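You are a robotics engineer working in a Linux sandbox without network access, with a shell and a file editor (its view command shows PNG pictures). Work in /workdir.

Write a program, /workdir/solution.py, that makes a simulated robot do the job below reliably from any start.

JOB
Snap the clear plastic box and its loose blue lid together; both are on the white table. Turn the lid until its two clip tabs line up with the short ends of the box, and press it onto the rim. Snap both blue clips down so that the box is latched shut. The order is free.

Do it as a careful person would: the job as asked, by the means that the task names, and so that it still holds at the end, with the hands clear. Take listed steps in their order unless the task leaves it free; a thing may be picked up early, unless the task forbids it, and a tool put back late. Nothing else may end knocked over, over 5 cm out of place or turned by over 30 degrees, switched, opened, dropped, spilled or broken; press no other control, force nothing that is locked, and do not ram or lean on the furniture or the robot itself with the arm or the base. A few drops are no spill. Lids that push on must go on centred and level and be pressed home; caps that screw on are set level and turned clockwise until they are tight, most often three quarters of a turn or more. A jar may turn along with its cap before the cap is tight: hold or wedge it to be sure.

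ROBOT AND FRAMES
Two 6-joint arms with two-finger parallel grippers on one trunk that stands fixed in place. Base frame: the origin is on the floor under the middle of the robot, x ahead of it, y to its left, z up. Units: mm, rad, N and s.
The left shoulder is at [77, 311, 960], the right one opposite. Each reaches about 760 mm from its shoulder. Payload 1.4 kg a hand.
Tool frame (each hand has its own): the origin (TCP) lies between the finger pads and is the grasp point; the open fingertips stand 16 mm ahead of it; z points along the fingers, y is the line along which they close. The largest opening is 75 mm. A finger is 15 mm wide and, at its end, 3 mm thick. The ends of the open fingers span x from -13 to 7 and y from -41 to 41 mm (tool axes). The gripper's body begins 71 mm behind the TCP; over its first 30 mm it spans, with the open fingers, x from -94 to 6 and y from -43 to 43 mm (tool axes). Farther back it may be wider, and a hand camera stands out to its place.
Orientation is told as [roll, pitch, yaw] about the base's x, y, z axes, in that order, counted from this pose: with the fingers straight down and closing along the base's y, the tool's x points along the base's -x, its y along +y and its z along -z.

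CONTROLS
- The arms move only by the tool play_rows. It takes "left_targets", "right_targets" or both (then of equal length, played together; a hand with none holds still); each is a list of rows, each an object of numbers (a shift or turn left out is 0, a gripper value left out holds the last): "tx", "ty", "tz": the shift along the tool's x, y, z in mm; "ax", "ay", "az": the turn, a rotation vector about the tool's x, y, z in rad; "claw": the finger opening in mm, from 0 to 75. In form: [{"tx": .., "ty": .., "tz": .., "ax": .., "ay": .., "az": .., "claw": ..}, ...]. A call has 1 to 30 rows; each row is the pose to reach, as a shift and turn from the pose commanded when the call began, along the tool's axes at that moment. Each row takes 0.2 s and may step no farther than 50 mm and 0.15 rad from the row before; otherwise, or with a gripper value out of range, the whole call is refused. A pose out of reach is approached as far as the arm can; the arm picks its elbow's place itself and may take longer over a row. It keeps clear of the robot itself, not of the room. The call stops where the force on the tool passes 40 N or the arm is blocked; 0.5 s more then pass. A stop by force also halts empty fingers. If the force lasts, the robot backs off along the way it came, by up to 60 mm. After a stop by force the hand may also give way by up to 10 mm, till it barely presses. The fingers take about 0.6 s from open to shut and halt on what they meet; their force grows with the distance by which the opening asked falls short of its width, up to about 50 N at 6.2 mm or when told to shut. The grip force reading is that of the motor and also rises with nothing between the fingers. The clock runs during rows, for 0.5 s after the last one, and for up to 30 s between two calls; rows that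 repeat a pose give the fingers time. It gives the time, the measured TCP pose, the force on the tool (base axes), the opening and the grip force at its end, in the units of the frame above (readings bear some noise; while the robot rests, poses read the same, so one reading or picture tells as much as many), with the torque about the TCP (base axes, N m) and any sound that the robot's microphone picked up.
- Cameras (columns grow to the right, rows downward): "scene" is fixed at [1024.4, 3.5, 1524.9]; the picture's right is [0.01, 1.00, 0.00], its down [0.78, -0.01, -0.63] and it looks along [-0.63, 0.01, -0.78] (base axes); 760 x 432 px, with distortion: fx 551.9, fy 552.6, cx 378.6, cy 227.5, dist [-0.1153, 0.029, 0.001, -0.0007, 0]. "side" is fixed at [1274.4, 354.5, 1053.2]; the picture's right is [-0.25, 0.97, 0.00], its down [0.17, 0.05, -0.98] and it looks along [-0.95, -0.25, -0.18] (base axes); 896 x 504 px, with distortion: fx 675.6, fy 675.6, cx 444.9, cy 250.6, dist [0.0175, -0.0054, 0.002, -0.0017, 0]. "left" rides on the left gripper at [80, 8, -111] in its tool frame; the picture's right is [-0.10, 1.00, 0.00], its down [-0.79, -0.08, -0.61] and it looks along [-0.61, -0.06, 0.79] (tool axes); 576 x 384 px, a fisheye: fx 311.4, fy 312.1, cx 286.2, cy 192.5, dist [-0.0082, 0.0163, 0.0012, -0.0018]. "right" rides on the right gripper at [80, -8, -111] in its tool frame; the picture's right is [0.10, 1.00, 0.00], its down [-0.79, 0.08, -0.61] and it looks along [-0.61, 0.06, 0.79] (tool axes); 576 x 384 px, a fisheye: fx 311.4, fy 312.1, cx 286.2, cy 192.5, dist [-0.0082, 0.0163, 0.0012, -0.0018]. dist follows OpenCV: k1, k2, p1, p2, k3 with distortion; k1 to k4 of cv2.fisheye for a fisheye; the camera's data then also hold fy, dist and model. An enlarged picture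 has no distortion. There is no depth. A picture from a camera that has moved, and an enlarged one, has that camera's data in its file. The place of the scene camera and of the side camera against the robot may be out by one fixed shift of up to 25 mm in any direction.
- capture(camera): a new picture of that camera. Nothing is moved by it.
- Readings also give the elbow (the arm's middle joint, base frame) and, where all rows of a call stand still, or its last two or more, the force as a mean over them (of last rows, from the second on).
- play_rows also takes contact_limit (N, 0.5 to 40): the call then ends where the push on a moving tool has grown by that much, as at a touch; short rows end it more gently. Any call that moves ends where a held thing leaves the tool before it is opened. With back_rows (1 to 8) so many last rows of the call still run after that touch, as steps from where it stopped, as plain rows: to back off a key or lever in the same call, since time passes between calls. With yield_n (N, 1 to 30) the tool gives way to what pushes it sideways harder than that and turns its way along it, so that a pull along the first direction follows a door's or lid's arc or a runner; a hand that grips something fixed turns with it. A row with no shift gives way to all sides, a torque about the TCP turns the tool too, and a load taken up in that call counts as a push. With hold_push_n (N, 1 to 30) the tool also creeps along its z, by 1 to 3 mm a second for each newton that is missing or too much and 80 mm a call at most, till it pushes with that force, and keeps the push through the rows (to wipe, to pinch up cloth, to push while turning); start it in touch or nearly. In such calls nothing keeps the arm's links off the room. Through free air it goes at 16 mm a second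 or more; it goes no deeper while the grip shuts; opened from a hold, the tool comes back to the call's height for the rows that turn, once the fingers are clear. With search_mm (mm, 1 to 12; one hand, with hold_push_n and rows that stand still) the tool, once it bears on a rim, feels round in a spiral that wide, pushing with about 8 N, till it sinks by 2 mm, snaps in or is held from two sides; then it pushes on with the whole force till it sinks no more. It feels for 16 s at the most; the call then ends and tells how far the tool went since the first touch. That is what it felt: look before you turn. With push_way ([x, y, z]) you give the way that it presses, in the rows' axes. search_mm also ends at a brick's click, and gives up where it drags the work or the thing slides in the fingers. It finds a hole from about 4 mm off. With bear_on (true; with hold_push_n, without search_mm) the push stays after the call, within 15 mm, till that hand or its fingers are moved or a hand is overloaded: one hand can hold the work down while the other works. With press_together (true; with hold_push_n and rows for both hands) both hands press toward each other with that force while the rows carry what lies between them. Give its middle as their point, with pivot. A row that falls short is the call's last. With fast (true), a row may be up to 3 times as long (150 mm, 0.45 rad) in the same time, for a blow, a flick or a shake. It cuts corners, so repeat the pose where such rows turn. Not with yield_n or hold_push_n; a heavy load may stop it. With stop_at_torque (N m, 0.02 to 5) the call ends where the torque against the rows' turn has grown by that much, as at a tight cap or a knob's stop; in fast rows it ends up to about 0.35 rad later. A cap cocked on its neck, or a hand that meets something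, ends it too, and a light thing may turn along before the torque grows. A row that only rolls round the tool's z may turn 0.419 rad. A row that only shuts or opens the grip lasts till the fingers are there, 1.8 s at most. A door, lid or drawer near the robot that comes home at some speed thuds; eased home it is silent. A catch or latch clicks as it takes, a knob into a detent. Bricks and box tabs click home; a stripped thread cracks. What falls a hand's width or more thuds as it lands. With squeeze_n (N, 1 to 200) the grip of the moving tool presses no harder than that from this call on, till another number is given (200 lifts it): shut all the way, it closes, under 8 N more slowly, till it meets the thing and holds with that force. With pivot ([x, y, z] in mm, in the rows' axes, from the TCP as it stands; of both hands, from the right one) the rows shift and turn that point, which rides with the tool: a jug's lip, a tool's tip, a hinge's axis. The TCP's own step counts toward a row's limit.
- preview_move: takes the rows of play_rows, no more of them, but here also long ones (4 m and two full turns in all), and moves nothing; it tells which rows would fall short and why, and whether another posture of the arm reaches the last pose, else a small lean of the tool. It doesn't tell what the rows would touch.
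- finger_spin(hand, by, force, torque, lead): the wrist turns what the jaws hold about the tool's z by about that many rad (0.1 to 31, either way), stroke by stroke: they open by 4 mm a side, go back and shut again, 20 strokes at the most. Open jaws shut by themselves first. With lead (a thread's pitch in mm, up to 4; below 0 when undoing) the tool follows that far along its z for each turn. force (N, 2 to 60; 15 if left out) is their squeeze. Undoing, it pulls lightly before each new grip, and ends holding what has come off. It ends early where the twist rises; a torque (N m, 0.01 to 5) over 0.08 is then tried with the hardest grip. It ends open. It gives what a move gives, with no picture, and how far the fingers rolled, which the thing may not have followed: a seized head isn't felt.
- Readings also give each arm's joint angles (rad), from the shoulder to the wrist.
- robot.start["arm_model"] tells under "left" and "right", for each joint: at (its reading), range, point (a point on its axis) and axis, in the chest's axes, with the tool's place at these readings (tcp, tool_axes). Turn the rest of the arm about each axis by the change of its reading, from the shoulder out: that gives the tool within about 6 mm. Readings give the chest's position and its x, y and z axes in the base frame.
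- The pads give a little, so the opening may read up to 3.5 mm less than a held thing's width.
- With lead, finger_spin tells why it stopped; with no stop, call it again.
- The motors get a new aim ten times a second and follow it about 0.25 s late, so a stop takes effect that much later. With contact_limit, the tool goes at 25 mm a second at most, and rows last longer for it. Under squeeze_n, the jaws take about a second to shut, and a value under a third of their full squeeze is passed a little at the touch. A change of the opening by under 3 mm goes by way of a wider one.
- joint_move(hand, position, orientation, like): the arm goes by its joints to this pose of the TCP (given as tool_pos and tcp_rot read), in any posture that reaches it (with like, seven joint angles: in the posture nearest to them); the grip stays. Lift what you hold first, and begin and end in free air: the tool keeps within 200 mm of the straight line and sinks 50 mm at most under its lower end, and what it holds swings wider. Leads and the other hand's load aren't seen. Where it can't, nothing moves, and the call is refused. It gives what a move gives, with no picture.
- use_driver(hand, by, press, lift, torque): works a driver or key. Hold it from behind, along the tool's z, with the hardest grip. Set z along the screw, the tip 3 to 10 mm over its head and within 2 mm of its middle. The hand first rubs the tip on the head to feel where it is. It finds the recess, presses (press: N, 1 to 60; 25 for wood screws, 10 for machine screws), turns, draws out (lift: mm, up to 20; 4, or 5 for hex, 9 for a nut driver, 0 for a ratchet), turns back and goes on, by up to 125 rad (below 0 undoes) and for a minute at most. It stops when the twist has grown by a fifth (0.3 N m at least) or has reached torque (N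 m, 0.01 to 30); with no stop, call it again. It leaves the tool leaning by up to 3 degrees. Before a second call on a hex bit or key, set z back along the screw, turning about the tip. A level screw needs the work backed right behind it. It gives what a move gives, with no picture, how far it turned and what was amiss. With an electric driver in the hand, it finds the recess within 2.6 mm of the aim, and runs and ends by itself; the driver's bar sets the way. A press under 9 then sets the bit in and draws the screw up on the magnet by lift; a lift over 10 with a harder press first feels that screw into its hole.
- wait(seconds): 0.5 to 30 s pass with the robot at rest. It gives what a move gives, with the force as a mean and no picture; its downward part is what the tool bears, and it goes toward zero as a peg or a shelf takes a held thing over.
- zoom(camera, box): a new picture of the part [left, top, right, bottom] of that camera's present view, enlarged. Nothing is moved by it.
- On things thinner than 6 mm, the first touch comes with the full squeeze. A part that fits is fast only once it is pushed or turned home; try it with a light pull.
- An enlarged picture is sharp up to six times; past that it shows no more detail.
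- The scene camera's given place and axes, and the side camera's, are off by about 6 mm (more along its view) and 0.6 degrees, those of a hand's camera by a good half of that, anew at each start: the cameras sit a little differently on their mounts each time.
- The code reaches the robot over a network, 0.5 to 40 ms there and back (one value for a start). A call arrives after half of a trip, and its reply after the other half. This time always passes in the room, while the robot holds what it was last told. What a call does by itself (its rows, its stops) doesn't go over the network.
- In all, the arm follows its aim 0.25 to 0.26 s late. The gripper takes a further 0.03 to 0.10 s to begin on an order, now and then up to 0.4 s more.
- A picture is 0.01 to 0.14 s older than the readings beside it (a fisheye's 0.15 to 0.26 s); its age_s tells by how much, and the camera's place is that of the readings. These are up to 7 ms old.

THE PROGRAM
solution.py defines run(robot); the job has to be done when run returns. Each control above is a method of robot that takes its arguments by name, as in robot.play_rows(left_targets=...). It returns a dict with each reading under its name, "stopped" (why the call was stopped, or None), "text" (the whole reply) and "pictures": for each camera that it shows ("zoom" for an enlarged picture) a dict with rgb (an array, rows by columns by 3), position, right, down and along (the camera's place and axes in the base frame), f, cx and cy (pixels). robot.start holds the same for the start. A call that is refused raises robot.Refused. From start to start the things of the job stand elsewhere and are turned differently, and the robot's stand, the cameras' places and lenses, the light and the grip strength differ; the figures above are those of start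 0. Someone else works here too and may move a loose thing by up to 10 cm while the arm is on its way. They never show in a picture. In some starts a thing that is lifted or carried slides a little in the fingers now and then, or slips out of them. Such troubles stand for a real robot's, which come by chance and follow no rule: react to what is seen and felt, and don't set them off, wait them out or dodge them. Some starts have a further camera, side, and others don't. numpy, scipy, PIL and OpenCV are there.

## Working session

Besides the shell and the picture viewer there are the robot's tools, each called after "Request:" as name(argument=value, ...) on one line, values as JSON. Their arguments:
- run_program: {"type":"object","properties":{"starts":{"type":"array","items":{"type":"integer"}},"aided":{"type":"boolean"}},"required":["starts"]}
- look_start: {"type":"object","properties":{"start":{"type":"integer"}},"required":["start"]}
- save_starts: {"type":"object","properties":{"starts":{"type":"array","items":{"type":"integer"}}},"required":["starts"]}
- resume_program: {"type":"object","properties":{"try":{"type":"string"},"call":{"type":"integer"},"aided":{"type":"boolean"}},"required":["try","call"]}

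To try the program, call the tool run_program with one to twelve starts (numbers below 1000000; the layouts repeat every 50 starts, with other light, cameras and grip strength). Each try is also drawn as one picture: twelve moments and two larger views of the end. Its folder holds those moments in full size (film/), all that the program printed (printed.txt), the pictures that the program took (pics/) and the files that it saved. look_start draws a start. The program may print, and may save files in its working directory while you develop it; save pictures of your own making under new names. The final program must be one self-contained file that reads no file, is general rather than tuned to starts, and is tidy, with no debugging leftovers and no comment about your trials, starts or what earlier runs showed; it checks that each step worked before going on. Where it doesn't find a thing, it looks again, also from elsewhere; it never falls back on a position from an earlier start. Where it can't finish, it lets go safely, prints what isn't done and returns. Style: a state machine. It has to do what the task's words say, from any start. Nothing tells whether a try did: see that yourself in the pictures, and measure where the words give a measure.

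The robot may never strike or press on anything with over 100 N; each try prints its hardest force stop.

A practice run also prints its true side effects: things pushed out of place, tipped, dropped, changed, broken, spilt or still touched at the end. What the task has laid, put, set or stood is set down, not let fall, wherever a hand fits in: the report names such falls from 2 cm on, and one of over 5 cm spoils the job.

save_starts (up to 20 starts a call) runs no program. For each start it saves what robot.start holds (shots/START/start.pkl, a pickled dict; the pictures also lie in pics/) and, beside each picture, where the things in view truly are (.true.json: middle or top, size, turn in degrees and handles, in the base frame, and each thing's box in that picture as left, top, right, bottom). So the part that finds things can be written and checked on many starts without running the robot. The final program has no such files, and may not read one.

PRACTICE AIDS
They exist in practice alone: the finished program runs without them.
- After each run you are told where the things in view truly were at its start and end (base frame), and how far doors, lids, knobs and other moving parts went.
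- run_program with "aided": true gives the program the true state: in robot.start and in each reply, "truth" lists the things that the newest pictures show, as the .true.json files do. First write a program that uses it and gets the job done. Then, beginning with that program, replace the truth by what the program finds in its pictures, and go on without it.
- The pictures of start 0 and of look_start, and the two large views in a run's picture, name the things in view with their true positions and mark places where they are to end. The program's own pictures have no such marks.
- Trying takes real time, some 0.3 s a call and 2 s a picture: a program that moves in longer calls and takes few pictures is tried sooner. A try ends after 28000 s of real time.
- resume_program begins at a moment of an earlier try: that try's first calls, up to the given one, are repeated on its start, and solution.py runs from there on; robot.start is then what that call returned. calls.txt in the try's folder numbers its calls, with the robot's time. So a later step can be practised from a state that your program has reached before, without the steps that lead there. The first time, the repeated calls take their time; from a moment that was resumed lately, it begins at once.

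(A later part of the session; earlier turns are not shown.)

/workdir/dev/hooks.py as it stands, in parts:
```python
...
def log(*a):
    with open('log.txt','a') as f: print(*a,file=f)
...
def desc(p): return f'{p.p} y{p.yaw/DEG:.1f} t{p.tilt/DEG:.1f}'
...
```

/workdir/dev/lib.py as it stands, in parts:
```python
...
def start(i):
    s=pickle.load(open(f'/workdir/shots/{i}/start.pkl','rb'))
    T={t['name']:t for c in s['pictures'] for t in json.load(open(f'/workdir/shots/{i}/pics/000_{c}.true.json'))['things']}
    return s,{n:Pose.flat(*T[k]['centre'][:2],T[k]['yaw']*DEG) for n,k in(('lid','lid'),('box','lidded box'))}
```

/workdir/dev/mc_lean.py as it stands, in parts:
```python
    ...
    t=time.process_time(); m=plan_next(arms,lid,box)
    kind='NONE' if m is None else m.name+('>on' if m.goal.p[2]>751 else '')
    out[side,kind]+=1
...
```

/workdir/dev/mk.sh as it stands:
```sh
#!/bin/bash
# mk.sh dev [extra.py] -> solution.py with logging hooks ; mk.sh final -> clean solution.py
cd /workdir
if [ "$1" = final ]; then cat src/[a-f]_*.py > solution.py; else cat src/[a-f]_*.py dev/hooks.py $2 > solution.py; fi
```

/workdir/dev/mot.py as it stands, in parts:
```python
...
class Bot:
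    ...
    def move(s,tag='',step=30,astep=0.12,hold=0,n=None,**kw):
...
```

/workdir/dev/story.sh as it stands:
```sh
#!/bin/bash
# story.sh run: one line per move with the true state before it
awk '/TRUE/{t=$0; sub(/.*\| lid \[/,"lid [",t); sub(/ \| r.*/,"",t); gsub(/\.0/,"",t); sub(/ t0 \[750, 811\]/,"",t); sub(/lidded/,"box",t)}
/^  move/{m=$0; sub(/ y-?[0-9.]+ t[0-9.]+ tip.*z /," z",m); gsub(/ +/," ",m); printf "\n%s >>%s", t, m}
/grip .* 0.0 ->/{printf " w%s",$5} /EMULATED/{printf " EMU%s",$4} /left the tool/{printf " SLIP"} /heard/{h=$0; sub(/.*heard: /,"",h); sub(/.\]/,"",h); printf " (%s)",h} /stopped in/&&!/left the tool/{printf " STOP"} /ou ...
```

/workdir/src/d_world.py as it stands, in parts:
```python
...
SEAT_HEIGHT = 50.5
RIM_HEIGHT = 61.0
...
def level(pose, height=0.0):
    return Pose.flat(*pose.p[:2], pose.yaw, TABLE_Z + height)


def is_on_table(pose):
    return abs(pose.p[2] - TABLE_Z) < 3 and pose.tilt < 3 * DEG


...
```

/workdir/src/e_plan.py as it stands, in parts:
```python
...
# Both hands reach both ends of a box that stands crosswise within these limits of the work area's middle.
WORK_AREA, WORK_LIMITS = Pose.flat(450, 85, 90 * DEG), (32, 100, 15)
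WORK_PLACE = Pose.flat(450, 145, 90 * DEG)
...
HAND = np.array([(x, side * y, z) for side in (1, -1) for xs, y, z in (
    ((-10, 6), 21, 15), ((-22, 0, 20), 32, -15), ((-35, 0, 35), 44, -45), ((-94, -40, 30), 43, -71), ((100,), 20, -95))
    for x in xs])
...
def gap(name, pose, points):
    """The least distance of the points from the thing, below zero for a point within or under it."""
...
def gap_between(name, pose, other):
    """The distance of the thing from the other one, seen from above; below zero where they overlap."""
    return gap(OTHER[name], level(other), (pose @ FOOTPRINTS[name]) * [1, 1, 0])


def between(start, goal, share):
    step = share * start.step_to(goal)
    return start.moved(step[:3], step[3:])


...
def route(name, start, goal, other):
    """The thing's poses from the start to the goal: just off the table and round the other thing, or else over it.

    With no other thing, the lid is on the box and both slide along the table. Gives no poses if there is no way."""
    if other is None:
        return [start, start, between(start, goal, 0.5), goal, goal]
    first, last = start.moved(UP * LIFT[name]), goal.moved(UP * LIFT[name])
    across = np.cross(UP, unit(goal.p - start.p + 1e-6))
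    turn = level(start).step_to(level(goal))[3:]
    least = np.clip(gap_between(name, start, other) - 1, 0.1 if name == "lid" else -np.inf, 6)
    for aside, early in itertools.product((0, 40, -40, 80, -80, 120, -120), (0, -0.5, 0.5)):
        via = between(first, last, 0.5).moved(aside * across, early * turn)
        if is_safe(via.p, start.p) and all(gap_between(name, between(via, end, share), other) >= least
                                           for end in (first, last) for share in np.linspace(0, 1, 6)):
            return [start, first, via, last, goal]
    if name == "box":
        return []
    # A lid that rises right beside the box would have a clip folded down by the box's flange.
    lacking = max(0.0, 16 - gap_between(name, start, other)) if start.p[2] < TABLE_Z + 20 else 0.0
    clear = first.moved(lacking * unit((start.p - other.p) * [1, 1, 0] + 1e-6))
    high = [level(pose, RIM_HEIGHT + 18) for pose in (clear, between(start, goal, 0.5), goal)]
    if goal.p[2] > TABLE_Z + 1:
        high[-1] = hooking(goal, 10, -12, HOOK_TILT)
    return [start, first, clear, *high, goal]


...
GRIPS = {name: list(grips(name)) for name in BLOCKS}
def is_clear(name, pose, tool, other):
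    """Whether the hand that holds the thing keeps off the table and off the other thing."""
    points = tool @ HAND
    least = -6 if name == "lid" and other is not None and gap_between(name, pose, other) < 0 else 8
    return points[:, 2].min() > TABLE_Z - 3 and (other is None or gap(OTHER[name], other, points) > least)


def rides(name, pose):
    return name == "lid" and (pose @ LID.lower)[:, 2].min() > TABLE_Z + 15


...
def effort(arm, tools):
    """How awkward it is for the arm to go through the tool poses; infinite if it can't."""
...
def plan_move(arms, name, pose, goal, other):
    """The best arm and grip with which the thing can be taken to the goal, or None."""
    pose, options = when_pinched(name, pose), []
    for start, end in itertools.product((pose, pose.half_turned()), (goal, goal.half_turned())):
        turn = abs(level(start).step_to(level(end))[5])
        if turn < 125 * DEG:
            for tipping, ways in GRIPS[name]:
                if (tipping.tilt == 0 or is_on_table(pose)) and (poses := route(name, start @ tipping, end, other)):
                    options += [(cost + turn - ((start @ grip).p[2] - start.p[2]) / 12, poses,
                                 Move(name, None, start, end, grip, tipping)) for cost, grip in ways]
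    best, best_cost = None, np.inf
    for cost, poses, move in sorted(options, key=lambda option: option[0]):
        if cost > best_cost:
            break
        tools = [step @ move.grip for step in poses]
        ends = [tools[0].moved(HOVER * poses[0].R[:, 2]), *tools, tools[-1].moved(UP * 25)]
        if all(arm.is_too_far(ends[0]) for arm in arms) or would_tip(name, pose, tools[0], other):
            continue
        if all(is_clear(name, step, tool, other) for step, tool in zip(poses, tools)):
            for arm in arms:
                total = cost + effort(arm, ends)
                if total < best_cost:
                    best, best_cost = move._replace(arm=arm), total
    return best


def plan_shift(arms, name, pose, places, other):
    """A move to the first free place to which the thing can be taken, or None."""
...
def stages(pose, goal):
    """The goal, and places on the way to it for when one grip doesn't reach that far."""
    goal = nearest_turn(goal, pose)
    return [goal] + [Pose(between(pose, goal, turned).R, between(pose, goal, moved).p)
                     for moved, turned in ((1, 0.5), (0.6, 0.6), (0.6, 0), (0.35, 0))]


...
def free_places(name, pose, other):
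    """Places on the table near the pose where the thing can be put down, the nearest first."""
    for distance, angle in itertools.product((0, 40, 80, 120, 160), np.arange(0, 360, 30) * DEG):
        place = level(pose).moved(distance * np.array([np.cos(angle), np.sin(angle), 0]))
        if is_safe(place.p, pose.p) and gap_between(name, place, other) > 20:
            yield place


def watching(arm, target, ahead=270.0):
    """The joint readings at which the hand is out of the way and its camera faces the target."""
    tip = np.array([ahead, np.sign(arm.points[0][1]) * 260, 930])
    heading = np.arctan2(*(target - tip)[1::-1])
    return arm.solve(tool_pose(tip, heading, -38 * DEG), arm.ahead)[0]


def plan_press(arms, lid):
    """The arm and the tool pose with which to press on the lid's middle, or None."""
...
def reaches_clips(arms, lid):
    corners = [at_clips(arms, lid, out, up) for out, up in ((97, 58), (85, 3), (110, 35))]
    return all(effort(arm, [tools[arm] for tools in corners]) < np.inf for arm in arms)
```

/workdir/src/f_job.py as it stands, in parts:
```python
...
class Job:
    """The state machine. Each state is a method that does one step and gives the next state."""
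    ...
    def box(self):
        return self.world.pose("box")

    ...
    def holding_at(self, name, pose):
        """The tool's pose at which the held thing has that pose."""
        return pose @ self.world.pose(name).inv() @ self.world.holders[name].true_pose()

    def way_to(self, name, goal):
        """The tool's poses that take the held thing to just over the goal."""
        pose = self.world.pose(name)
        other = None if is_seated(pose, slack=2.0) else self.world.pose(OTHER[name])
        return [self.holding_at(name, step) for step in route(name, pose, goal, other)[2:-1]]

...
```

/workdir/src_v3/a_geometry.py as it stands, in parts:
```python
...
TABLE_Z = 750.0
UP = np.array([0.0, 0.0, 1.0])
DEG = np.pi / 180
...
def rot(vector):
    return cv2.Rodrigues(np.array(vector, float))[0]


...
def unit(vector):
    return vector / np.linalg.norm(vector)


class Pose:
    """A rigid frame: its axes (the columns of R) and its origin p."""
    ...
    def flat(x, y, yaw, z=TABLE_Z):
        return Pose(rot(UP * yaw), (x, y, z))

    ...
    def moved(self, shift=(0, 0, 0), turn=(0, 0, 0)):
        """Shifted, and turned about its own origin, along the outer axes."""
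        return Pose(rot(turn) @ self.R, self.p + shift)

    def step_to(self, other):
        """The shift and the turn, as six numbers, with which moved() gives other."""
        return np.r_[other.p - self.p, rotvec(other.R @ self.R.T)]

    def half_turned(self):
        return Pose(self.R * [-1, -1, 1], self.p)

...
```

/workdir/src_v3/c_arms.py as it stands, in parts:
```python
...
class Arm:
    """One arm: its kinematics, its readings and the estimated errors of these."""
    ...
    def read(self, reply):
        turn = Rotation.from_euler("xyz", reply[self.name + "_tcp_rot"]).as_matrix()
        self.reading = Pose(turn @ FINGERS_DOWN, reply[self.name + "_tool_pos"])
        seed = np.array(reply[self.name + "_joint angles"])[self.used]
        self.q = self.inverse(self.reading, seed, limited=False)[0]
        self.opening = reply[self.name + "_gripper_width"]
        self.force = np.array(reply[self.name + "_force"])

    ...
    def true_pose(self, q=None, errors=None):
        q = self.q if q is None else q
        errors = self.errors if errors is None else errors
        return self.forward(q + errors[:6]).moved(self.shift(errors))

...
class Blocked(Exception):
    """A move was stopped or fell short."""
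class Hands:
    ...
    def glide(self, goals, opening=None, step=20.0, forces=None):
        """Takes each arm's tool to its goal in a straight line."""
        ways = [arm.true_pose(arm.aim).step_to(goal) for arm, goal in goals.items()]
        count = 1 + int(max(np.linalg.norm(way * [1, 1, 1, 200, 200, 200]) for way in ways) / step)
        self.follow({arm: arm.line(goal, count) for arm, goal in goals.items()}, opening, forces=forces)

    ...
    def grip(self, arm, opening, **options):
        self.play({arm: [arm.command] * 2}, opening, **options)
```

```bash
cd /workdir && python3 - <<'E'
def sub(p,*pairs):
    s=open(p).read()
    for a,b in pairs:
        assert a in s,(p,a); s=s.replace(a,b)
    open(p,'w').write(s)
sub('src/e_plan.py',
('(tipping.tilt == 0 or is_on_table(pose))','(tipping.tilt == 0 or not rides(name, pose))'),
('''    least = np.clip(gap_between(name, start, other) - 1, 0.1 if name == "lid" else -np.inf, 6)
''','''    least = min(gap_between(name, start, other) - 1, 6)
    if least < 0:
        least = 0.1 if name == "lid" else least - 12
'''),
('(0, 40, 80, 120, 160), np.arange','(0, 40, 80, 120, 160, 200), np.arange'))
E
sed -i "s/kind='NONE' if m is None else m.name+/kind='NONE' if m is None else m.name+'%.0f'%(m.tipping.tilt\/DEG)+/" dev/mc_lean.py
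(python3 dev/mc_lean.py 1 50 > /tmp/m1.txt & python3 dev/mc_lean.py 2 50 > /tmp/m2.txt; wait); cat /tmp/m1.txt /tmp/m2.txt
```

```text
far (499,152,y82,t47) (447,140,y90,t0) NONE None 7s
far (499,107,y95,t55) (448,145,y90,t0) NONE None 4s
far (515,97,y97,t62) (457,126,y88,t0) NONE None 2s
far (520,182,y81,t57) (457,158,y90,t0) NONE None 3s
far (498,186,y84,t56) (440,152,y92,t0) NONE None 3s
far (507,143,y92,t52) (445,145,y89,t0) NONE None 4s
far (503,172,y99,t63) (455,138,y88,t0) NONE None 3s
[('far', 'NONE', 7), ('far', 'box0', 2), ('far', 'box28', 1), ('far', 'lid14>on', 1), ('far', 'lid28>on', 2), ('left', 'lid0>on', 1), ('near', 'lid0>on', 9), ('ride', 'lid0', 3), ('ride', 'lid0>on', 14), ('right', 'lid0>on', 10)]
far (511,129,y88,t48) (449,140,y93,t0) NONE None 4s
far (504,155,y79,t63) (451,138,y92,t0) NONE None 3s
far (502,124,y91,t57) (444,138,y87,t0) NONE None 3s
far (497,123,y90,t50) (434,149,y88,t0) NONE None 4s
far (507,164,y95,t57) (454,153,y92,t0) NONE None 3s
far (510,116,y97,t53) (446,137,y88,t0) NONE None 3s
[('far', 'NONE', 6), ('far', 'box0', 3), ('far', 'box28', 1), ('far', 'lid28>on', 4), ('near', 'lid0', 1), ('near', 'lid0>on', 13), ('ride', 'lid0', 2), ('ride', 'lid0>on', 10), ('right', 'lid0>on', 10)]
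```

```bash
cd /workdir && cat > /tmp/dbg.py <<'E'
exec(open('/workdir/dev/lib.py').read())
s,T=start(3); arms=[Arm(n,s) for n in('left','right')]
for a in arms: a.q=watching(a,WORK_AREA.p)
for (x,y,yaw,th,bx,by) in ((499,152,82,47,447,140),(507,143,92,52,445,145),(503,172,99,63,455,138)):
    lid=Pose(rot([0,th*DEG,0])@rot(UP*yaw*DEG),(x,y,750+49*np.sin(th*DEG))); box=Pose.flat(bx,by,90*DEG)
    print('gap',gap_between('box',box,lid))
    for p in free_places('box',box,lid):
        R=route('box',box,p,lid); n=0; best=-99
        for st,en in((box,p),(box.half_turned(),p.half_turned())):
          for tip,ways in GRIPS['box']:
            for c,g in ways:
                t=st@tip@g
                if effort(arms[0],[t])<np.inf or effort(arms[1],[t])<np.inf: best=max(best,gap('lid',lid,t@HAND))
        print(p.p,len(R),best,plan_move(arms,'box',box,p,lid) is not None)
E
python3 /tmp/dbg.py
```

```text
gap -44.811168469345404
[647. 140. 750.] 5 15.777735167078276 False
[620.21 240.   750.  ] 5 15.777735167078276 False
[447. -60. 750.] 5 15.777735167078276 True
[620.21  40.   750.  ] 5 15.777735167078276 False
gap -33.14327058010275
[645. 145. 750.] 0 14.434038322801655 False
gap -48.04841500542432
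[628.21 238.   750.  ] 5 7.1605887251079 False
[455. -62. 750.] 5 7.1605887251079 False
[555.   -35.21 750.  ] 5 7.1605887251079 False
[628.21  38.   750.  ] 5 7.1605887251079 False
```

```bash
cd /workdir && python3 - <<'E'
def sub(p,*pairs):
    s=open(p).read()
    for a,b in pairs:
        assert a in s,(p,a); s=s.replace(a,b)
    open(p,'w').write(s)
sub('src/e_plan.py',
('''    least = min(gap_between(name, start, other) - 1, 6)
    if least < 0:
        least = 0.1 if name == "lid" else least - 12
''','''    apart, away = gap_between(name, start, other), unit((start.p - other.p) * [1, 1, 0] + 1e-6)
    if name == "box" and apart < 1:
        # The lid leans on the box, which may be drawn away from it or past it.
        return [start, first, between(first, last, 0.5), last, goal] if onward @ away > -0.5 else []
    least = np.clip(apart - 1, 0.1, 6)
'''),
('''    across = np.cross(UP, unit(goal.p - start.p + 1e-6))
    turn = level(start).step_to(level(goal))[3:]
''','''    onward, turn = unit(goal.p - start.p + 1e-6), level(start).step_to(level(goal))[3:]
'''),
('moved(aside * across, early * turn)','moved(aside * np.cross(UP, onward), early * turn)'),
('''    lacking = max(0.0, 16 - gap_between(name, start, other)) if start.p[2] < TABLE_Z + 20 else 0.0
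    clear = first.moved(lacking * unit((start.p - other.p) * [1, 1, 0] + 1e-6))
''','''    clear = first.moved(max(0.0, 16 - apart) * away) if start.p[2] < TABLE_Z + 20 else first
'''),
('(0, 40, 80, 120, 160, 200), np.arange','(0, 40, 80, 120, 160, 190, 220), np.arange'),
('''    least = -6 if name == "lid" and other is not None and gap_between(name, pose, other) < 0 else 8
''','''    is_touching = other is not None and gap_between(name, pose, other) < 0
    least = {"lid": -6, "box": 0}[name] if is_touching else 8
'''),
('Pose.flat(450, 85, 90 * DEG), (32, 100, 15)','Pose.flat(450, 115, 90 * DEG), (32, 70, 15)'))
E
sed -n '/^def route/,/^def grips/p' src/e_plan.py
(python3 dev/mc_lean.py 1 50 > /tmp/m1.txt & python3 dev/mc_lean.py 2 50 > /tmp/m2.txt; wait); cat /tmp/m1.txt /tmp/m2.txt
```

```text
def route(name, start, goal, other):
    """The thing's poses from the start to the goal: just off the table and round the other thing, or else over it.

    With no other thing, the lid is on the box and both slide along the table. Gives no poses if there is no way."""
    if other is None:
        return [start, start, between(start, goal, 0.5), goal, goal]
    first, last = start.moved(UP * LIFT[name]), goal.moved(UP * LIFT[name])
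    onward, turn = unit(goal.p - start.p + 1e-6), level(start).step_to(level(goal))[3:]
    apart, away = gap_between(name, start, other), unit((start.p - other.p) * [1, 1, 0] + 1e-6)
    if name == "box" and apart < 1:
        # The lid leans on the box, which may be drawn away from it or past it.
        return [start, first, between(first, last, 0.5), last, goal] if onward @ away > -0.5 else []
    least = np.clip(apart - 1, 0.1, 6)
    for aside, early in itertools.product((0, 40, -40, 80, -80, 120, -120), (0, -0.5, 0.5)):
        via = between(first, last, 0.5).moved(aside * np.cross(UP, onward), early * turn)
        if is_safe(via.p, start.p) and all(gap_between(name, between(via, end, share), other) >= least
                                           for end in (first, last) for share in np.linspace(0, 1, 6)):
            return [start, first, via, last, goal]
    if name == "box":
        return []
    # A lid that rises right beside the box would have a clip folded down by the box's flange.
    clear = first.moved(max(0.0, 16 - apart) * away) if start.p[2] < TABLE_Z + 20 else first
    high = [level(pose, RIM_HEIGHT + 18) for pose in (clear, between(start, goal, 0.5), goal)]
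    if goal.p[2] > TABLE_Z + 1:
        high[-1] = hooking(goal, 10, -12, HOOK_TILT)
    return [start, first, clear, *high, goal]


def grips(name):
far (499,107,y95,t55) (448,145,y90,t0) NONE None 4s
[('far', 'NONE', 1), ('far', 'box0', 6), ('far', 'box28', 3), ('far', 'lid14>on', 1), ('far', 'lid28>on', 2), ('left', 'lid0>on', 1), ('near', 'lid0>on', 9), ('ride', 'lid0', 3), ('ride', 'lid0>on', 14), ('right', 'lid0>on', 10)]
far (504,155,y79,t63) (451,138,y92,t0) NONE None 4s
[('far', 'NONE', 1), ('far', 'box0', 6), ('far', 'box14', 1), ('far', 'box28', 2), ('far', 'lid28>on', 4), ('near', 'lid0', 1), ('near', 'lid0>on', 13), ('ride', 'lid0', 2), ('ride', 'lid0>on', 10), ('right', 'lid0>on', 10)]
```

```bash
cd /workdir && cat > dev/x_slip_far.py <<'E'

# ---- dev: emulated slips beyond the box's far side
RNG=np.random.default_rng(); SLIPS=[2]
_carry=Job.carry_toward
def carry_toward(s,goal,name=None):
    if name is None and s.move.name=='lid' and goal.p[2]>751 and SLIPS[0]>0:
        arm=s.world.holders['lid']; way=s.way_to('lid',goal)
        if len(way)==4:
            p=level(goal,RIM_HEIGHT+14).moved([RNG.uniform(48,66),RNG.uniform(-35,10),0]); t=s.holding_at('lid',p)
            if effort(arm,[t])<np.inf:
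                SLIPS[0]-=1
                for w in way[:3]+[t]: s.hands.glide({arm:w},step=14)
                log(f'  EMULATED SLIP at far',desc(s.lid))
                s.hands.grip(arm,22.); s.hands.glide({arm:arm.true_pose().moved(UP*10)}); s.hands.grip(arm,0.)
                raise Blocked('emulated slip')
    return _carry(s,goal,name)
Job.carry_toward=carry_toward
E
dev/mk.sh dev "dev/x_slip_far.py"
```

```text
(no output)
```

Request:
run_program(starts=[63,65,66,68,69,70], aided=true)

```text
start 63: the program ran to its end; ended at 288 s after 167 calls; force stops 0; side effects: none; picture: runs/040_start63/film.png
truly, at the start (base frame, mm): lidded box middle [405.0, 221.0, 780.0], turned 147.0 degrees; right lid clip middle [520.0, -144.0, 775.0], turned to 98.6 degrees (shut 0.0, open 100.0); left lid clip middle [520.0, 44.0, 775.0], turned to 98.6 degrees (shut 0.0, open 100.0); lid middle [520.0, -50.0, 758.0], turned -90.0 degrees
truly, at the end (base frame, mm): lidded box middle [461.0, 150.0, 780.0], turned 90.0 degrees; right lid clip middle [461.0, 65.0, 804.0], turned to -0.0 degrees (shut 0.0, open 100.0); left lid clip middle [461.0, 235.0, 804.0], turned to -0.0 degrees (shut 0.0, open 100.0); lid middle [461.0, 150.0, 809.0], turned -90.0 degrees
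truly, parts that move: right lid clip turns from 0 (shut) to 100 (open) degrees: 98.6 at the start, -0 to 98.6 on the way, -0 at the end; left lid clip turns from 0 (shut) to 100 (open) degrees: 98.6 at the start, -0 to 98.6 on the way, -0 at the end
Done: the lid is on the box and both clips are shut.
surv6 shif2 pick1 set_1 pres1 snap1

start 65: the program ran to its end; ended at 253 s after 152 calls; force stops 0; side effects: none; picture: runs/040_start65/film.png
truly, at the start (base frame, mm): lidded box middle [431.0, 205.0, 780.0], turned 62.0 degrees; right lid clip middle [570.0, -144.0, 775.0], turned to 98.6 degrees (shut 0.0, open 100.0); left lid clip middle [570.0, 43.0, 775.0], turned to 98.6 degrees (shut 0.0, open 100.0); lid middle [570.0, -50.0, 758.0], turned -90.0 degrees
truly, at the end (base frame, mm): lidded box middle [455.0, 145.0, 780.0], turned 91.0 degrees; right lid clip middle [457.0, 60.0, 804.0], turned to -0.0 degrees (shut 0.0, open 100.0); left lid clip middle [453.0, 230.0, 804.0], turned to -0.0 degrees (shut 0.0, open 100.0); lid middle [455.0, 145.0, 809.0], turned -89.0 degrees
truly, parts that move: right lid clip turns from 0 (shut) to 100 (open) degrees: 98.6 at the start, -0 to 98.6 on the way, -0 at the end; left lid clip turns from 0 (shut) to 100 (open) degrees: 98.6 at the start, -0 to 98.6 on the way, -0 at the end
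Done: the lid is on the box and both clips are shut.
surv5 shif1 pick1 set_1 pres1 snap1

start 66: the program ran to its end; ended at 725 s after 422 calls; force stops 0; side effects: none; picture: runs/040_start66/film.png
truly, at the start (base frame, mm): lidded box middle [560.0, 88.0, 780.0], turned 44.0 degrees; right lid clip middle [520.0, -194.0, 775.0], turned to 98.6 degrees (shut 0.0, open 100.0); left lid clip middle [520.0, -7.0, 775.0], turned to 98.6 degrees (shut 0.0, open 100.0); lid middle [520.0, -100.0, 758.0], turned -90.0 degrees
truly, at the end (base frame, mm): lidded box middle [452.0, 149.0, 780.0], turned 91.0 degrees; right lid clip middle [453.0, 64.0, 804.0], turned to -0.0 degrees (shut 0.0, open 100.0); left lid clip middle [451.0, 234.0, 804.0], turned to -0.0 degrees (shut 0.0, open 100.0); lid middle [452.0, 149.0, 809.0], turned -89.0 degrees
truly, parts that move: right lid clip turns from 0 (shut) to 100 (open) degrees: 98.6 at the start, -0 to 98.6 on the way, -0 at the end; left lid clip turns from 0 (shut) to 100 (open) degrees: 98.6 at the start, -0 to 98.6 on the way, -0 at the end
pick_lid was cut short: emulated slip
pick_lid was cut short: emulated slip
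Done: the lid is on the box and both clips are shut.
surv13 shif7 pick3 reco2 set_1 pres1 snap1

start 68: the program ran to its end; ended at 424 s after 247 calls; force stops 0; side effects: none; picture: runs/040_start68/film.png
truly, at the start (base frame, mm): lidded box middle [609.0, 75.0, 780.0], turned -70.0 degrees; right lid clip middle [470.0, -194.0, 775.0], turned to 98.6 degrees (shut 0.0, open 100.0); left lid clip middle [470.0, -7.0, 775.0], turned to 98.6 degrees (shut 0.0, open 100.0); lid middle [470.0, -100.0, 758.0], turned -90.0 degrees
truly, at the end (base frame, mm): lidded box middle [455.0, 153.0, 780.0], turned -89.0 degrees; right lid clip middle [457.0, 68.0, 804.0], turned to -0.0 degrees (shut 0.0, open 100.0); left lid clip middle [454.0, 239.0, 804.0], turned to -0.0 degrees (shut 0.0, open 100.0); lid middle [456.0, 153.0, 809.0], turned -89.0 degrees
truly, parts that move: right lid clip turns from 0 (shut) to 100 (open) degrees: 98.6 at the start, -0 to 98.6 on the way, -0 at the end; left lid clip turns from 0 (shut) to 100 (open) degrees: 98.6 at the start, -0 to 98.6 on the way, -0 at the end
pick_lid was cut short: stopped in row 3 (left hand): the held thing left the tool; the commanded pose is now the measured one
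pick_lid was cut short: emulated slip
Done: the lid is on the box and both clips are shut.
surv8 shif2 pick3 reco2 set_1 pres1 snap1

start 69: the program ran to its end; ended at 256 s after 151 calls; force stops 0; side effects: none; picture: runs/040_start69/film.png
truly, at the start (base frame, mm): lidded box middle [622.0, 132.0, 780.0], turned 71.0 degrees; right lid clip middle [520.0, -194.0, 775.0], turned to 98.6 degrees (shut 0.0, open 100.0); left lid clip middle [520.0, -7.0, 775.0], turned to 98.6 degrees (shut 0.0, open 100.0); lid middle [520.0, -100.0, 758.0], turned -90.0 degrees
truly, at the end (base frame, mm): lidded box middle [449.0, 149.0, 780.0], turned 90.0 degrees; right lid clip middle [450.0, 64.0, 804.0], turned to -0.0 degrees (shut 0.0, open 100.0); left lid clip middle [450.0, 234.0, 804.0], turned to -0.0 degrees (shut 0.0, open 100.0); lid middle [450.0, 149.0, 809.0], turned -90.0 degrees
truly, parts that move: right lid clip turns from 0 (shut) to 100 (open) degrees: 98.6 at the start, -0 to 98.6 on the way, -0 at the end; left lid clip turns from 0 (shut) to 100 (open) degrees: 98.6 at the start, -0 to 98.6 on the way, -0 at the end
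Done: the lid is on the box and both clips are shut.
surv5 shif1 pick1 set_1 pres1 snap1

start 70: the program ran to its end; ended at 296 s after 174 calls; force stops 0; side effects: none; picture: runs/040_start70/film.png
truly, at the start (base frame, mm): lidded box middle [500.0, 146.0, 780.0], turned -26.0 degrees; right lid clip middle [520.0, -194.0, 775.0], turned to 98.6 degrees (shut 0.0, open 100.0); left lid clip middle [520.0, -6.0, 775.0], turned to 98.6 degrees (shut 0.0, open 100.0); lid middle [520.0, -100.0, 758.0], turned -90.0 degrees
truly, at the end (base frame, mm): lidded box middle [451.0, 156.0, 780.0], turned -89.0 degrees; right lid clip middle [452.0, 70.0, 804.0], turned to -0.0 degrees (shut 0.0, open 100.0); left lid clip middle [450.0, 241.0, 804.0], turned to -0.0 degrees (shut 0.0, open 100.0); lid middle [451.0, 156.0, 809.0], turned -89.0 degrees
truly, parts that move: right lid clip turns from 0 (shut) to 100 (open) degrees: 98.6 at the start, -0 to 98.6 on the way, -0 at the end; left lid clip turns from 0 (shut) to 100 (open) degrees: 98.6 at the start, 0 to 98.6 on the way, -0 at the end
Done: the lid is on the box and both clips are shut.
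surv6 shif2 pick1 set_1 pres1 snap1
```

```bash
cd /workdir && for s in 63 66 68 70; do dev/story.sh 040_start$s; done
```

```text
lid [520, -50] y-90 t0 [750, 767] | box [405, 221] y147 >> move box left -> [450. 145. 750.] z[ 0.7 1. -9.9] 
lid [520, -50] y-90 t0 [750, 767] | box [411, 156] y146 >> move box left -> [450. 145. 750.] z[ 0.7 1. -9.9]  w6.7
lid [520, -50] y-90 t0 [750, 767] | box [450, 149] y90 >> move lid right -> [445.8 143.4 800.5] z[-0. 5.6 -8.3]  w10.8 set_ (snap) pres snap (click) (click)

lid [520, -100] y-90 t0 [750, 767] | box [560, 88] y44 >> move box left -> [450. 145. 750.] z[ 0.8 -0.9 -9.9]  w5.5
lid [520, -100] y-90 t0 [750, 767] | box [438, 142] y90 >> move lid right -> [444. 144.4 800.5] z[-0. 5.6 -8.3]  w10.6 EMUfar w0.1
lid [501, 140] y-92 t47 [750, 833] | box [438, 142] y90 >> move box left -> [445.4 -76.8 750. ] z[ 1.2 -3.1 -9.4]  w6.2
lid [538, 103] y-54 t0 [750, 767] | box [440, -75] y90 >> move lid left -> [580. 20. 750.] z[ 3.3 -4.5 -8.3]  w10.9
lid [571, 25] y-89 t0 [750, 767] | box [440, -75] y90 >> move box left -> [450. 145. 750.] z[ 1.2 -3.1 -9.4]  w6.4
lid [571, 25] y-89 t0 [750, 767] | box [436, 147] y90 >> move lid right -> [444.1 147.3 800.5] z[-0.1 5.6 -8.3]  w10.8 EMUfar w0.0
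lid [518, 119] y-93 t40 [750, 825] | box [436, 147] y90 >> move box left -> [443.9 307. 750. ] z[ 1.2 -0. -9.9]  w6.2
lid [534, 151] y-124 t0 [750, 767] | box [429, 302] y90 >> move lid left -> [500. -70. 750.] z[-1.7 -2.6 -9.5]  w10.8
lid [491, -64] y-90 t0 [750, 767] | box [429, 302] y90 >> move box left -> [450. 145. 750.] z[ 1.2 -0. -9.9]  w6.5
lid [491, -64] y-90 t0 [750, 767] | box [442, 147] y90 >> move lid right -> [449.5 147.1 800.5] z[-0. 5.6 -8.3]  w10.6 set_ (snap) pres snap (click) (click)

lid [470, -100] y-90 t0 [750, 767] | box [609, 75] y-70 >> move box left -> [450. 145. 750.] z[ 2.5 -3.7 -8.9] 
lid [470, -100] y-90 t0 [750, 767] | box [560, 138] y-69 >> move box left -> [450. 145. 750.] z[ 1.7 -1.2 -9.8]  w6.9
lid [470, -100] y-90 t0 [750, 767] | box [446, 155] y-89 >> move lid left -> [445.9 148.8 800.5] z[-0. -4.4 -9. ]  w10.8 SLIP
lid [474, -98] y-90 t0 [750, 767] | box [446, 155] y-89 >> move lid left -> [445.4 148.7 800.5] z[ 0. -4.4 -9. ]  w10.6 EMUfar w0.0
lid [522, 129] y-99 t40 [750, 825] | box [446, 155] y-89 >> move lid left -> [445.9 148.9 800.5] z[-1.5 -1.3 -9.8] tipping 28 w11.3 set_ (snap) pres snap (click, click)

lid [520, -100] y-90 t0 [750, 767] | box [500, 146] y-26 >> move box left -> [450. 145. 750.] z[ 2.1 0.3 -9.8] 
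lid [520, -100] y-90 t0 [750, 767] | box [437, 178] y-26 >> move box left -> [450. 145. 750.] z[ 0.5 1.1 -9.9]  w6.8
lid [520, -100] y-90 t0 [750, 767] | box [440, 154] y-89 >> move lid right -> [442.7 148. 800.5] z[ 0. 5.6 -8.3]  w10.4 set_ (snap) pres snap (click) (click)
```

```bash
cd /workdir && cat > dev/x_closed.py <<'E'

# ---- dev: put the lid on where the box stands, so that the closed box has to be shifted
_plan_next=plan_next
def plan_next(arms,lid,box):
    return plan_move(arms,'lid',lid,level(box,SEAT_HEIGHT),box) or _plan_next(arms,lid,box)
E
cat > /tmp/cl.py <<'E'
exec(open('/workdir/dev/lib.py').read())
for i in range(35):
    s,T=start(i); arms=[Arm(n,s) for n in('left','right')]
    for a in arms: a.q=watching(a,WORK_AREA.p)
    m=plan_move(arms,'lid',T['lid'],level(T['box'],SEAT_HEIGHT),T['box']); L=level(T['box'],SEAT_HEIGHT)
    if m: print(i,m.arm.name,'clips',reaches_clips(arms,L),'press',bool(plan_press(arms,L)),'shift',bool(plan_shift(arms,'lid',L,stages(L,level(WORK_PLACE,SEAT_HEIGHT)),None)),end=' | ')
E
python3 /tmp/cl.py; dev/mk.sh dev dev/x_closed.py; echo
for d in runs/02[5-9]_* runs/03[0-9]_* runs/04*; do dev/story.sh $(basename $d) 2>/dev/null | grep -n ">>" | grep -v " w[0-9]" | sed "s/^/$(basename $d) /" | cut -c1-140; done
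```

```text
0 left clips False press True shift True | 1 left clips False press True shift True | 2 right clips True press True shift True | 3 left clips True press True shift True | 4 left clips False press True shift True | 6 right clips False press True shift True | 7 left clips False press True shift True | 10 left clips False press True shift True | 11 left clips False press True shift True | 13 left clips False press True shift True | 14 left clips False press True shift True | 15 right clips True press True shift True | 16 right clips False press True shift True | 17 left clips False press True shift True | 18 left clips False press True shift True | 20 left clips False press True shift True | 21 left clips False press True shift True | 22 left clips False press True shift True | 24 left clips False press True shift True | 25 left clips False press True shift True | 26 left clips False press True shift True | 27 left clips False press True shift True | 28 left clips False press True shift True | 29 left clips False press True shift True | 30 right clips True press True shift True | 31 left clips False press True shift True | 32 right clips False press True shift True | 33 left clips False press True shift True | 34 left clips False press True shift True | 
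028_start10 3:lid [569, -94] y-90 t0 [750, 767] | box [591, 156] y-26 >> move box left -> [455. 25. 750.] z[ 1.1 -0.5 -9.9] 
028_start12 2:lid [570, -50] y-90 t0 [750, 767] | box [568, 170] y156 >> move box left -> [455. 25. 750.] z[ 1.1 -0.5 -9.9] 
028_start15 2:lid [570, -50] y-90 t0 [750, 767] | box [431, 205] y62 >> move box left -> [455. 25. 750.] z[ 1.1 -0.6 -9.9] 
028_start5 3:lid [568, -96] y-89 t0 [750, 767] | box [447, 258] y-131 >> move box left -> [455. 25. 750.] z[-0.8 -0.9 -9.9] 
029_start12 2:lid [570, -50] y-90 t0 [750, 767] | box [568, 170] y156 >> move box left -> [455. 25. 750.] z[ 1.1 -0.5 -9.9] 
029_start15 3:lid [570, -50] y-90 t0 [750, 767] | box [454, 25] y90 >> move lid right -> [454.6 27.3 800.5] z[ 0. 5.6 -8.3] 
030_start12 2:lid [570, -50] y-90 t0 [750, 767] | box [568, 170] y156 >> move box left -> [455. 25. 750.] z[ 1.1 -0.5 -9.9] 
030_start3 3:lid [569, -109] y-90 t0 [750, 767] | box [419, 194] y92 >> move box left -> [455. 25. 750.] z[ 1.2 0. -9.9] 
036_start28 3:lid [567, -107] y-90 t0 [750, 767] | box [502, 325] y135 >> move box left -> [455. -5. 750.] z[ 0.9 0.9 -9.9] 
037_start23 2:lid [520, -50] y-90 t0 [750, 767] | box [651, 170] y85 >> move box left -> [450. 145. 750.] z[ 5.5 -1.5 -8.2] 
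038_start25 2:lid [520, -50] y-90 t0 [750, 767] | box [521, 277] y14 >> move box left -> [450. 145. 750.] z[ 2. -0.7 -9.8] 
038_start29 2:lid [520, -50] y-90 t0 [750, 767] | box [510, 283] y-171 >> move box left -> [450. 145. 750.] z[ 1.5 1.4 -9.8] 
038_start34 2:lid [570, -50] y-90 t0 [750, 767] | box [595, 157] y84 >> move box left -> [450. 145. 750.] z[ 1. -1.9 -9.8] 
038_start54 2:lid [520, -50] y-90 t0 [750, 767] | box [591, 259] y98 >> move box left -> [450. 145. 750.] z[ 1.2 0.2 -9.9] 
039_start59 10:lid [507, -67] y-91 t0 [750, 767] | box [459, 269] y89 >> move box left -> [450. 145. 750.] z[ 1.2 -0. -9.9] 
039_start60 2:lid [520, -50] y-90 t0 [750, 767] | box [591, 156] y-26 >> move box left -> [450. 145. 750.] z[ 1.1 -0.5 -9.9] 
040_start63 2:lid [520, -50] y-90 t0 [750, 767] | box [405, 221] y147 >> move box left -> [450. 145. 750.] z[ 0.7 1. -9.9] 
040_start68 2:lid [470, -100] y-90 t0 [750, 767] | box [609, 75] y-70 >> move box left -> [450. 145. 750.] z[ 2.5 -3.7 -8.9] 
040_start70 2:lid [520, -100] y-90 t0 [750, 767] | box [500, 146] y-26 >> move box left -> [450. 145. 750.] z[ 2.1 0.3 -9.8] 
```

Request:
run_program(starts=[1,6,11,17,22,32], aided=true)

```text
start 1: the program ran to its end; ended at 302 s after 208 calls; force stops 0; side effects: none; picture: runs/041_start1/film.png
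truly, at the start (base frame, mm): lidded box middle [483.0, 98.0, 780.0], turned 118.0 degrees; right lid clip middle [520.0, -194.0, 775.0], turned to 98.6 degrees (shut 0.0, open 100.0); left lid clip middle [520.0, -7.0, 775.0], turned to 98.6 degrees (shut 0.0, open 100.0); lid middle [520.0, -100.0, 758.0], turned -90.0 degrees
truly, at the end (base frame, mm): lidded box middle [458.0, 138.0, 780.0], turned 90.0 degrees; right lid clip middle [458.0, 53.0, 804.0], turned to -0.0 degrees (shut 0.0, open 100.0); left lid clip middle [459.0, 223.0, 804.0], turned to -0.0 degrees (shut 0.0, open 100.0); lid middle [459.0, 138.0, 809.0], turned -90.0 degrees
truly, parts that move: right lid clip turns from 0 (shut) to 100 (open) degrees: 98.6 at the start, -0 to 98.6 on the way, -0 at the end; left lid clip turns from 0 (shut) to 100 (open) degrees: 98.6 at the start, -0 to 98.6 on the way, -0 at the end
pick_lid was cut short: stopped in row 4 (left hand): the held thing left the tool; the commanded pose is now the measured one
Done: the lid is on the box and both clips are shut.
surv7 shif2 pick2 reco1 set_1 pres1 snap1

start 6: the program ran to its end; ended at 79 s after 68 calls; force stops 0; side effects: charger box/cap is still touched; picture: runs/041_start6/film.png
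truly, at the start (base frame, mm): lidded box middle [420.0, 174.0, 780.0], turned 49.0 degrees; right lid clip middle [520.0, -194.0, 775.0], turned to 98.6 degrees (shut 0.0, open 100.0); left lid clip middle [520.0, -7.0, 775.0], turned to 98.6 degrees (shut 0.0, open 100.0); lid middle [520.0, -100.0, 758.0], turned -90.0 degrees
truly, at the end (base frame, mm): lidded box middle [420.0, 174.0, 780.0], turned 49.0 degrees; right lid clip middle [348.0, 98.0, 859.0], turned to 97.8 degrees (shut 0.0, open 100.0); left lid clip middle [466.0, 244.0, 856.0], turned to 98.0 degrees (shut 0.0, open 100.0); lid middle [411.0, 168.0, 842.0], turned -129.0 degrees
truly, parts that move: right lid clip turns from 0 (shut) to 100 (open) degrees: 98.6 at the start, 97.8 to 98.6 on the way, 97.8 at the end; left lid clip turns from 0 (shut) to 100 (open) degrees: 98.6 at the start, 98 to 98.6 on the way, 98 at the end
pick_lid was cut short: a pose was out of reach
recover was cut short: a pose was out of reach
recover was cut short: a pose was out of reach
recover was cut short: a pose was out of reach
recover was cut short: a pose was out of reach
recover was cut short: a pose was out of reach
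recover was cut short: a pose was out of reach
recover was cut short: a pose was out of reach
recover was cut short: a pose was out of reach
recover was cut short: a pose was out of reach
recover was cut short: a pose was out of reach
recover was cut short: a pose was out of reach
recover was cut short: a pose was out of reach
recover was cut short: a pose was out of reach
recover was cut short: a pose was out of reach
recover was cut short: a pose was out of reach
recover was cut short: a pose was out of reach
Not done: the lid isn't on the box, and the clips aren't shut.
give_up was cut short: a pose was out of reach
surv1 pick1 reco17 give1

start 11: the program ran to its end; ended at 227 s after 156 calls; force stops 0; side effects: charger box was pushed out of place; picture: runs/041_start11/film.png
truly, at the start (base frame, mm): lidded box middle [431.0, 227.0, 780.0], turned 19.0 degrees; right lid clip middle [470.0, -144.0, 775.0], turned to 98.6 degrees (shut 0.0, open 100.0); left lid clip middle [470.0, 44.0, 775.0], turned to 98.6 degrees (shut 0.0, open 100.0); lid middle [470.0, -50.0, 758.0], turned -90.0 degrees
truly, at the end (base frame, mm): lidded box middle [454.0, 150.0, 780.0], turned -90.0 degrees; right lid clip middle [455.0, 65.0, 804.0], turned to -0.0 degrees (shut 0.0, open 100.0); left lid clip middle [454.0, 235.0, 804.0], turned to -0.0 degrees (shut 0.0, open 100.0); lid middle [454.0, 150.0, 809.0], turned -90.0 degrees
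truly, parts that move: right lid clip turns from 0 (shut) to 100 (open) degrees: 98.6 at the start, -0 to 98.6 on the way, -0 at the end; left lid clip turns from 0 (shut) to 100 (open) degrees: 98.6 at the start, -0 to 98.6 on the way, -0 at the end
Done: the lid is on the box and both clips are shut.
surv5 pick1 set_1 shif1 pres1 snap1

start 17: the program ran to its end; ended at 212 s after 150 calls; force stops 0; side effects: charger box was pushed out of place; picture: runs/041_start17/film.png
truly, at the start (base frame, mm): lidded box middle [509.0, 237.0, 780.0], turned 137.0 degrees; right lid clip middle [520.0, -94.0, 775.0], turned to 98.6 degrees (shut 0.0, open 100.0); left lid clip middle [520.0, 93.0, 775.0], turned to 98.6 degrees (shut 0.0, open 100.0); lid middle [520.0, 0.0, 758.0], turned -90.0 degrees
truly, at the end (base frame, mm): lidded box middle [455.0, 147.0, 780.0], turned 91.0 degrees; right lid clip middle [457.0, 62.0, 804.0], turned to -0.0 degrees (shut 0.0, open 100.0); left lid clip middle [454.0, 232.0, 804.0], turned to -0.0 degrees (shut 0.0, open 100.0); lid middle [456.0, 147.0, 809.0], turned -89.0 degrees
truly, parts that move: right lid clip turns from 0 (shut) to 100 (open) degrees: 98.6 at the start, -0 to 98.6 on the way, -0 at the end; left lid clip turns from 0 (shut) to 100 (open) degrees: 98.6 at the start, -0 to 98.6 on the way, -0 at the end
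Done: the lid is on the box and both clips are shut.
surv5 pick1 set_1 shif1 pres1 snap1

start 22: the program ran to its end; ended at 224 s after 159 calls; force stops 0; side effects: charger box was pushed out of place; picture: runs/041_start22/film.png
truly, at the start (base frame, mm): lidded box middle [470.0, 127.0, 780.0], turned 141.0 degrees; right lid clip middle [520.0, -194.0, 775.0], turned to 98.6 degrees (shut 0.0, open 100.0); left lid clip middle [520.0, -7.0, 775.0], turned to 98.6 degrees (shut 0.0, open 100.0); lid middle [520.0, -100.0, 758.0], turned -90.0 degrees
truly, at the end (base frame, mm): lidded box middle [448.0, 147.0, 780.0], turned 90.0 degrees; right lid clip middle [449.0, 62.0, 804.0], turned to -0.0 degrees (shut 0.0, open 100.0); left lid clip middle [448.0, 232.0, 804.0], turned to -0.0 degrees (shut 0.0, open 100.0); lid middle [448.0, 147.0, 809.0], turned -90.0 degrees
truly, parts that move: right lid clip turns from 0 (shut) to 100 (open) degrees: 98.6 at the start, -0 to 98.6 on the way, -0 at the end; left lid clip turns from 0 (shut) to 100 (open) degrees: 98.6 at the start, -0 to 98.6 on the way, -0 at the end
Done: the lid is on the box and both clips are shut.
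surv5 pick1 set_1 shif1 pres1 snap1

start 32: the program ran to its end; ended at 216 s after 154 calls; force stops 0; side effects: charger box was pushed out of place; picture: runs/041_start32/film.png
truly, at the start (base frame, mm): lidded box middle [474.0, 135.0, 780.0], turned 20.0 degrees; right lid clip middle [470.0, -144.0, 775.0], turned to 98.6 degrees (shut 0.0, open 100.0); left lid clip middle [470.0, 43.0, 775.0], turned to 98.6 degrees (shut 0.0, open 100.0); lid middle [470.0, -50.0, 758.0], turned -90.0 degrees
truly, at the end (base frame, mm): lidded box middle [450.0, 144.0, 780.0], turned 90.0 degrees; right lid clip middle [451.0, 59.0, 804.0], turned to -0.0 degrees (shut 0.0, open 100.0); left lid clip middle [450.0, 229.0, 804.0], turned to -0.0 degrees (shut 0.0, open 100.0); lid middle [450.0, 144.0, 809.0], turned -90.0 degrees
truly, parts that move: right lid clip turns from 0 (shut) to 100 (open) degrees: 98.6 at the start, -0 to 98.6 on the way, -0 at the end; left lid clip turns from 0 (shut) to 100 (open) degrees: 98.6 at the start, -0 to 98.6 on the way, -0 at the end
Done: the lid is on the box and both clips are shut.
surv5 pick1 set_1 shif1 pres1 snap1
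```

```bash
cd /workdir; dev/story.sh 041_start1; head -24 runs/041_start6/log.txt | cut -c1-420 | grep -v "^  look"; tail -8 runs/041_start6/log.txt | cut -c1-420; grep -l "out of reach" runs/02[7-9]*/log.txt runs/0[34]*/log.txt
```

```text
lid [520, -100] y-90 t0 [750, 767] | box [483, 98] y118 >> move box left -> [450. 145. 750.] z[ 1.1 0.6 -9.9] 
lid [520, -100] y-90 t0 [750, 767] | box [533, 105] y118 >> move lid left -> [529.7 108.6 800.5] z[ 0. -5.6 -8.3]  w10.9 SLIP
lid [516, -98] y-90 t0 [750, 767] | box [533, 105] y118 >> move lid left -> [528.6 109.2 800.5] z[-0. -5.6 -8.3]  w10.7 set_ (snap)
lid [543, 111] y-61 t0 [800, 817] | box [543, 110] y119 >> move lid left -> [450. 145. 800.5] z[ 1.5 -2.7 -9.5]  w10.7 pres snap (click) (click)
     est lid [526.3 -95.  750. ] y-89.7 t0.0 | box [424.5 178.9 750. ] y49.2 t0.0
     TRUE l 98.6 | lid [520.0, -100.0] y-90.0 t0 [750.0, 767.0] | lidded [420.0, 174.0] y49.0 t0 [750.0, 811.0] | r 98.6
SURVEY [7.7, 7]
     est lid [523.5 -94.7 750. ] y-89.9 t0.0 | box [422.5 179.4 750.1] y49.0 t0.1
     TRUE l 98.6 | lid [520.0, -100.0] y-90.0 t0 [750.0, 767.0] | lidded [420.0, 174.0] y49.0 t0 [750.0, 811.0] | r 98.6
PICK_LID [8.7, 12]
  move lid right -> [422.5 179.4 800.5] y-131.0 t0.0 tip [ 20.  -43.3  12.5] z [-0.   5.6 -8.3] tipping 0
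     est lid [523.7 -94.  749.9] y-89.7 t0.0 | box [422.  180.  750.1] y49.1 t0.1
     TRUE l 98.6 | lid [520.0, -100.0] y-90.0 t0 [750.0, 767.0] | lidded [420.0, 174.0] y49.0 t0 [750.0, 811.0] | r 98.6
  grip right 0.0 -> 10.4 tip [ 483.  -114.4  765. ] F [-2.7 -0.5  5.8]
     est lid [522.9 -93.2 755.6] y-89.6 t0.5 | box [422.1 179.8 750.1] y49.1 t0.1
     TRUE l 98.4 | lid [519.0, -100.0] y-90.0 t1 [755.0, 774.0] | lidded [420.0, 174.0] y49.0 t0 [750.0, 811.0] | r 98.2
   TEXT [48.3, 34] ['right hand out of reach, approached as far as the arm can: row 11 (row 11: the arm would meet the other arm; short by 5.0 mm and 0.017 rad)']
RECOVER [48.3, 34]
   TEXT [50.1, 36] ['right hand out of reach, approached as far as the arm can: row 1 (row 1: the arm would meet the other arm; short by 10.0 mm and 0.0 rad)']
RECOVER [50.1, 36]
   TEXT [51.9, 38] ['right hand out of reach, approached as far as the arm can: row 1 (row 1: the arm would meet the other arm; short by 10.0 mm and 0.0 rad)']
RECOVER [51.9, 38]
   TEXT [53.7, 40] ['right hand out of reach, approached as far as the arm can: row 1 (row 1: the arm would meet the other arm; short by 9.0 mm and 0.0 rad)']
RECOVER [53.7, 40]
RECOVER [73.6, 62]
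   TEXT [75.4, 64] ['right hand out of reach, approached as far as the arm can: row 1 (row 1: the arm would meet the other arm; short by 10.0 mm and 0.0 rad)']
RECOVER [75.4, 64]
   TEXT [77.2, 66] ['right hand out of reach, approached as far as the arm can: row 1 (row 1: the arm would meet the other arm; short by 10.0 mm and 0.0 rad)']
GIVE_UP [77.2, 66]
   TEXT [79.0, 68] ['right hand out of reach, approached as far as the arm can: row 1 (row 1: the arm would meet the other arm; short by 9.0 mm and 0.0 rad)']
errors left [-0.5  0.2  0.2  1.   1.2 -0.9] [ 1.7  6.2 -3.4 -0.2 -0.1 -0.5] [-0.  0.  0.]
errors right [-0.7  0.4  0.  -1.8 -1.2  0.2] [ 2.5  3.3 -2.3  6.6  2.4 -3.3] [ 0.  -0.1 -0.1]
runs/028_start12/log.txt
runs/041_start6/log.txt
```

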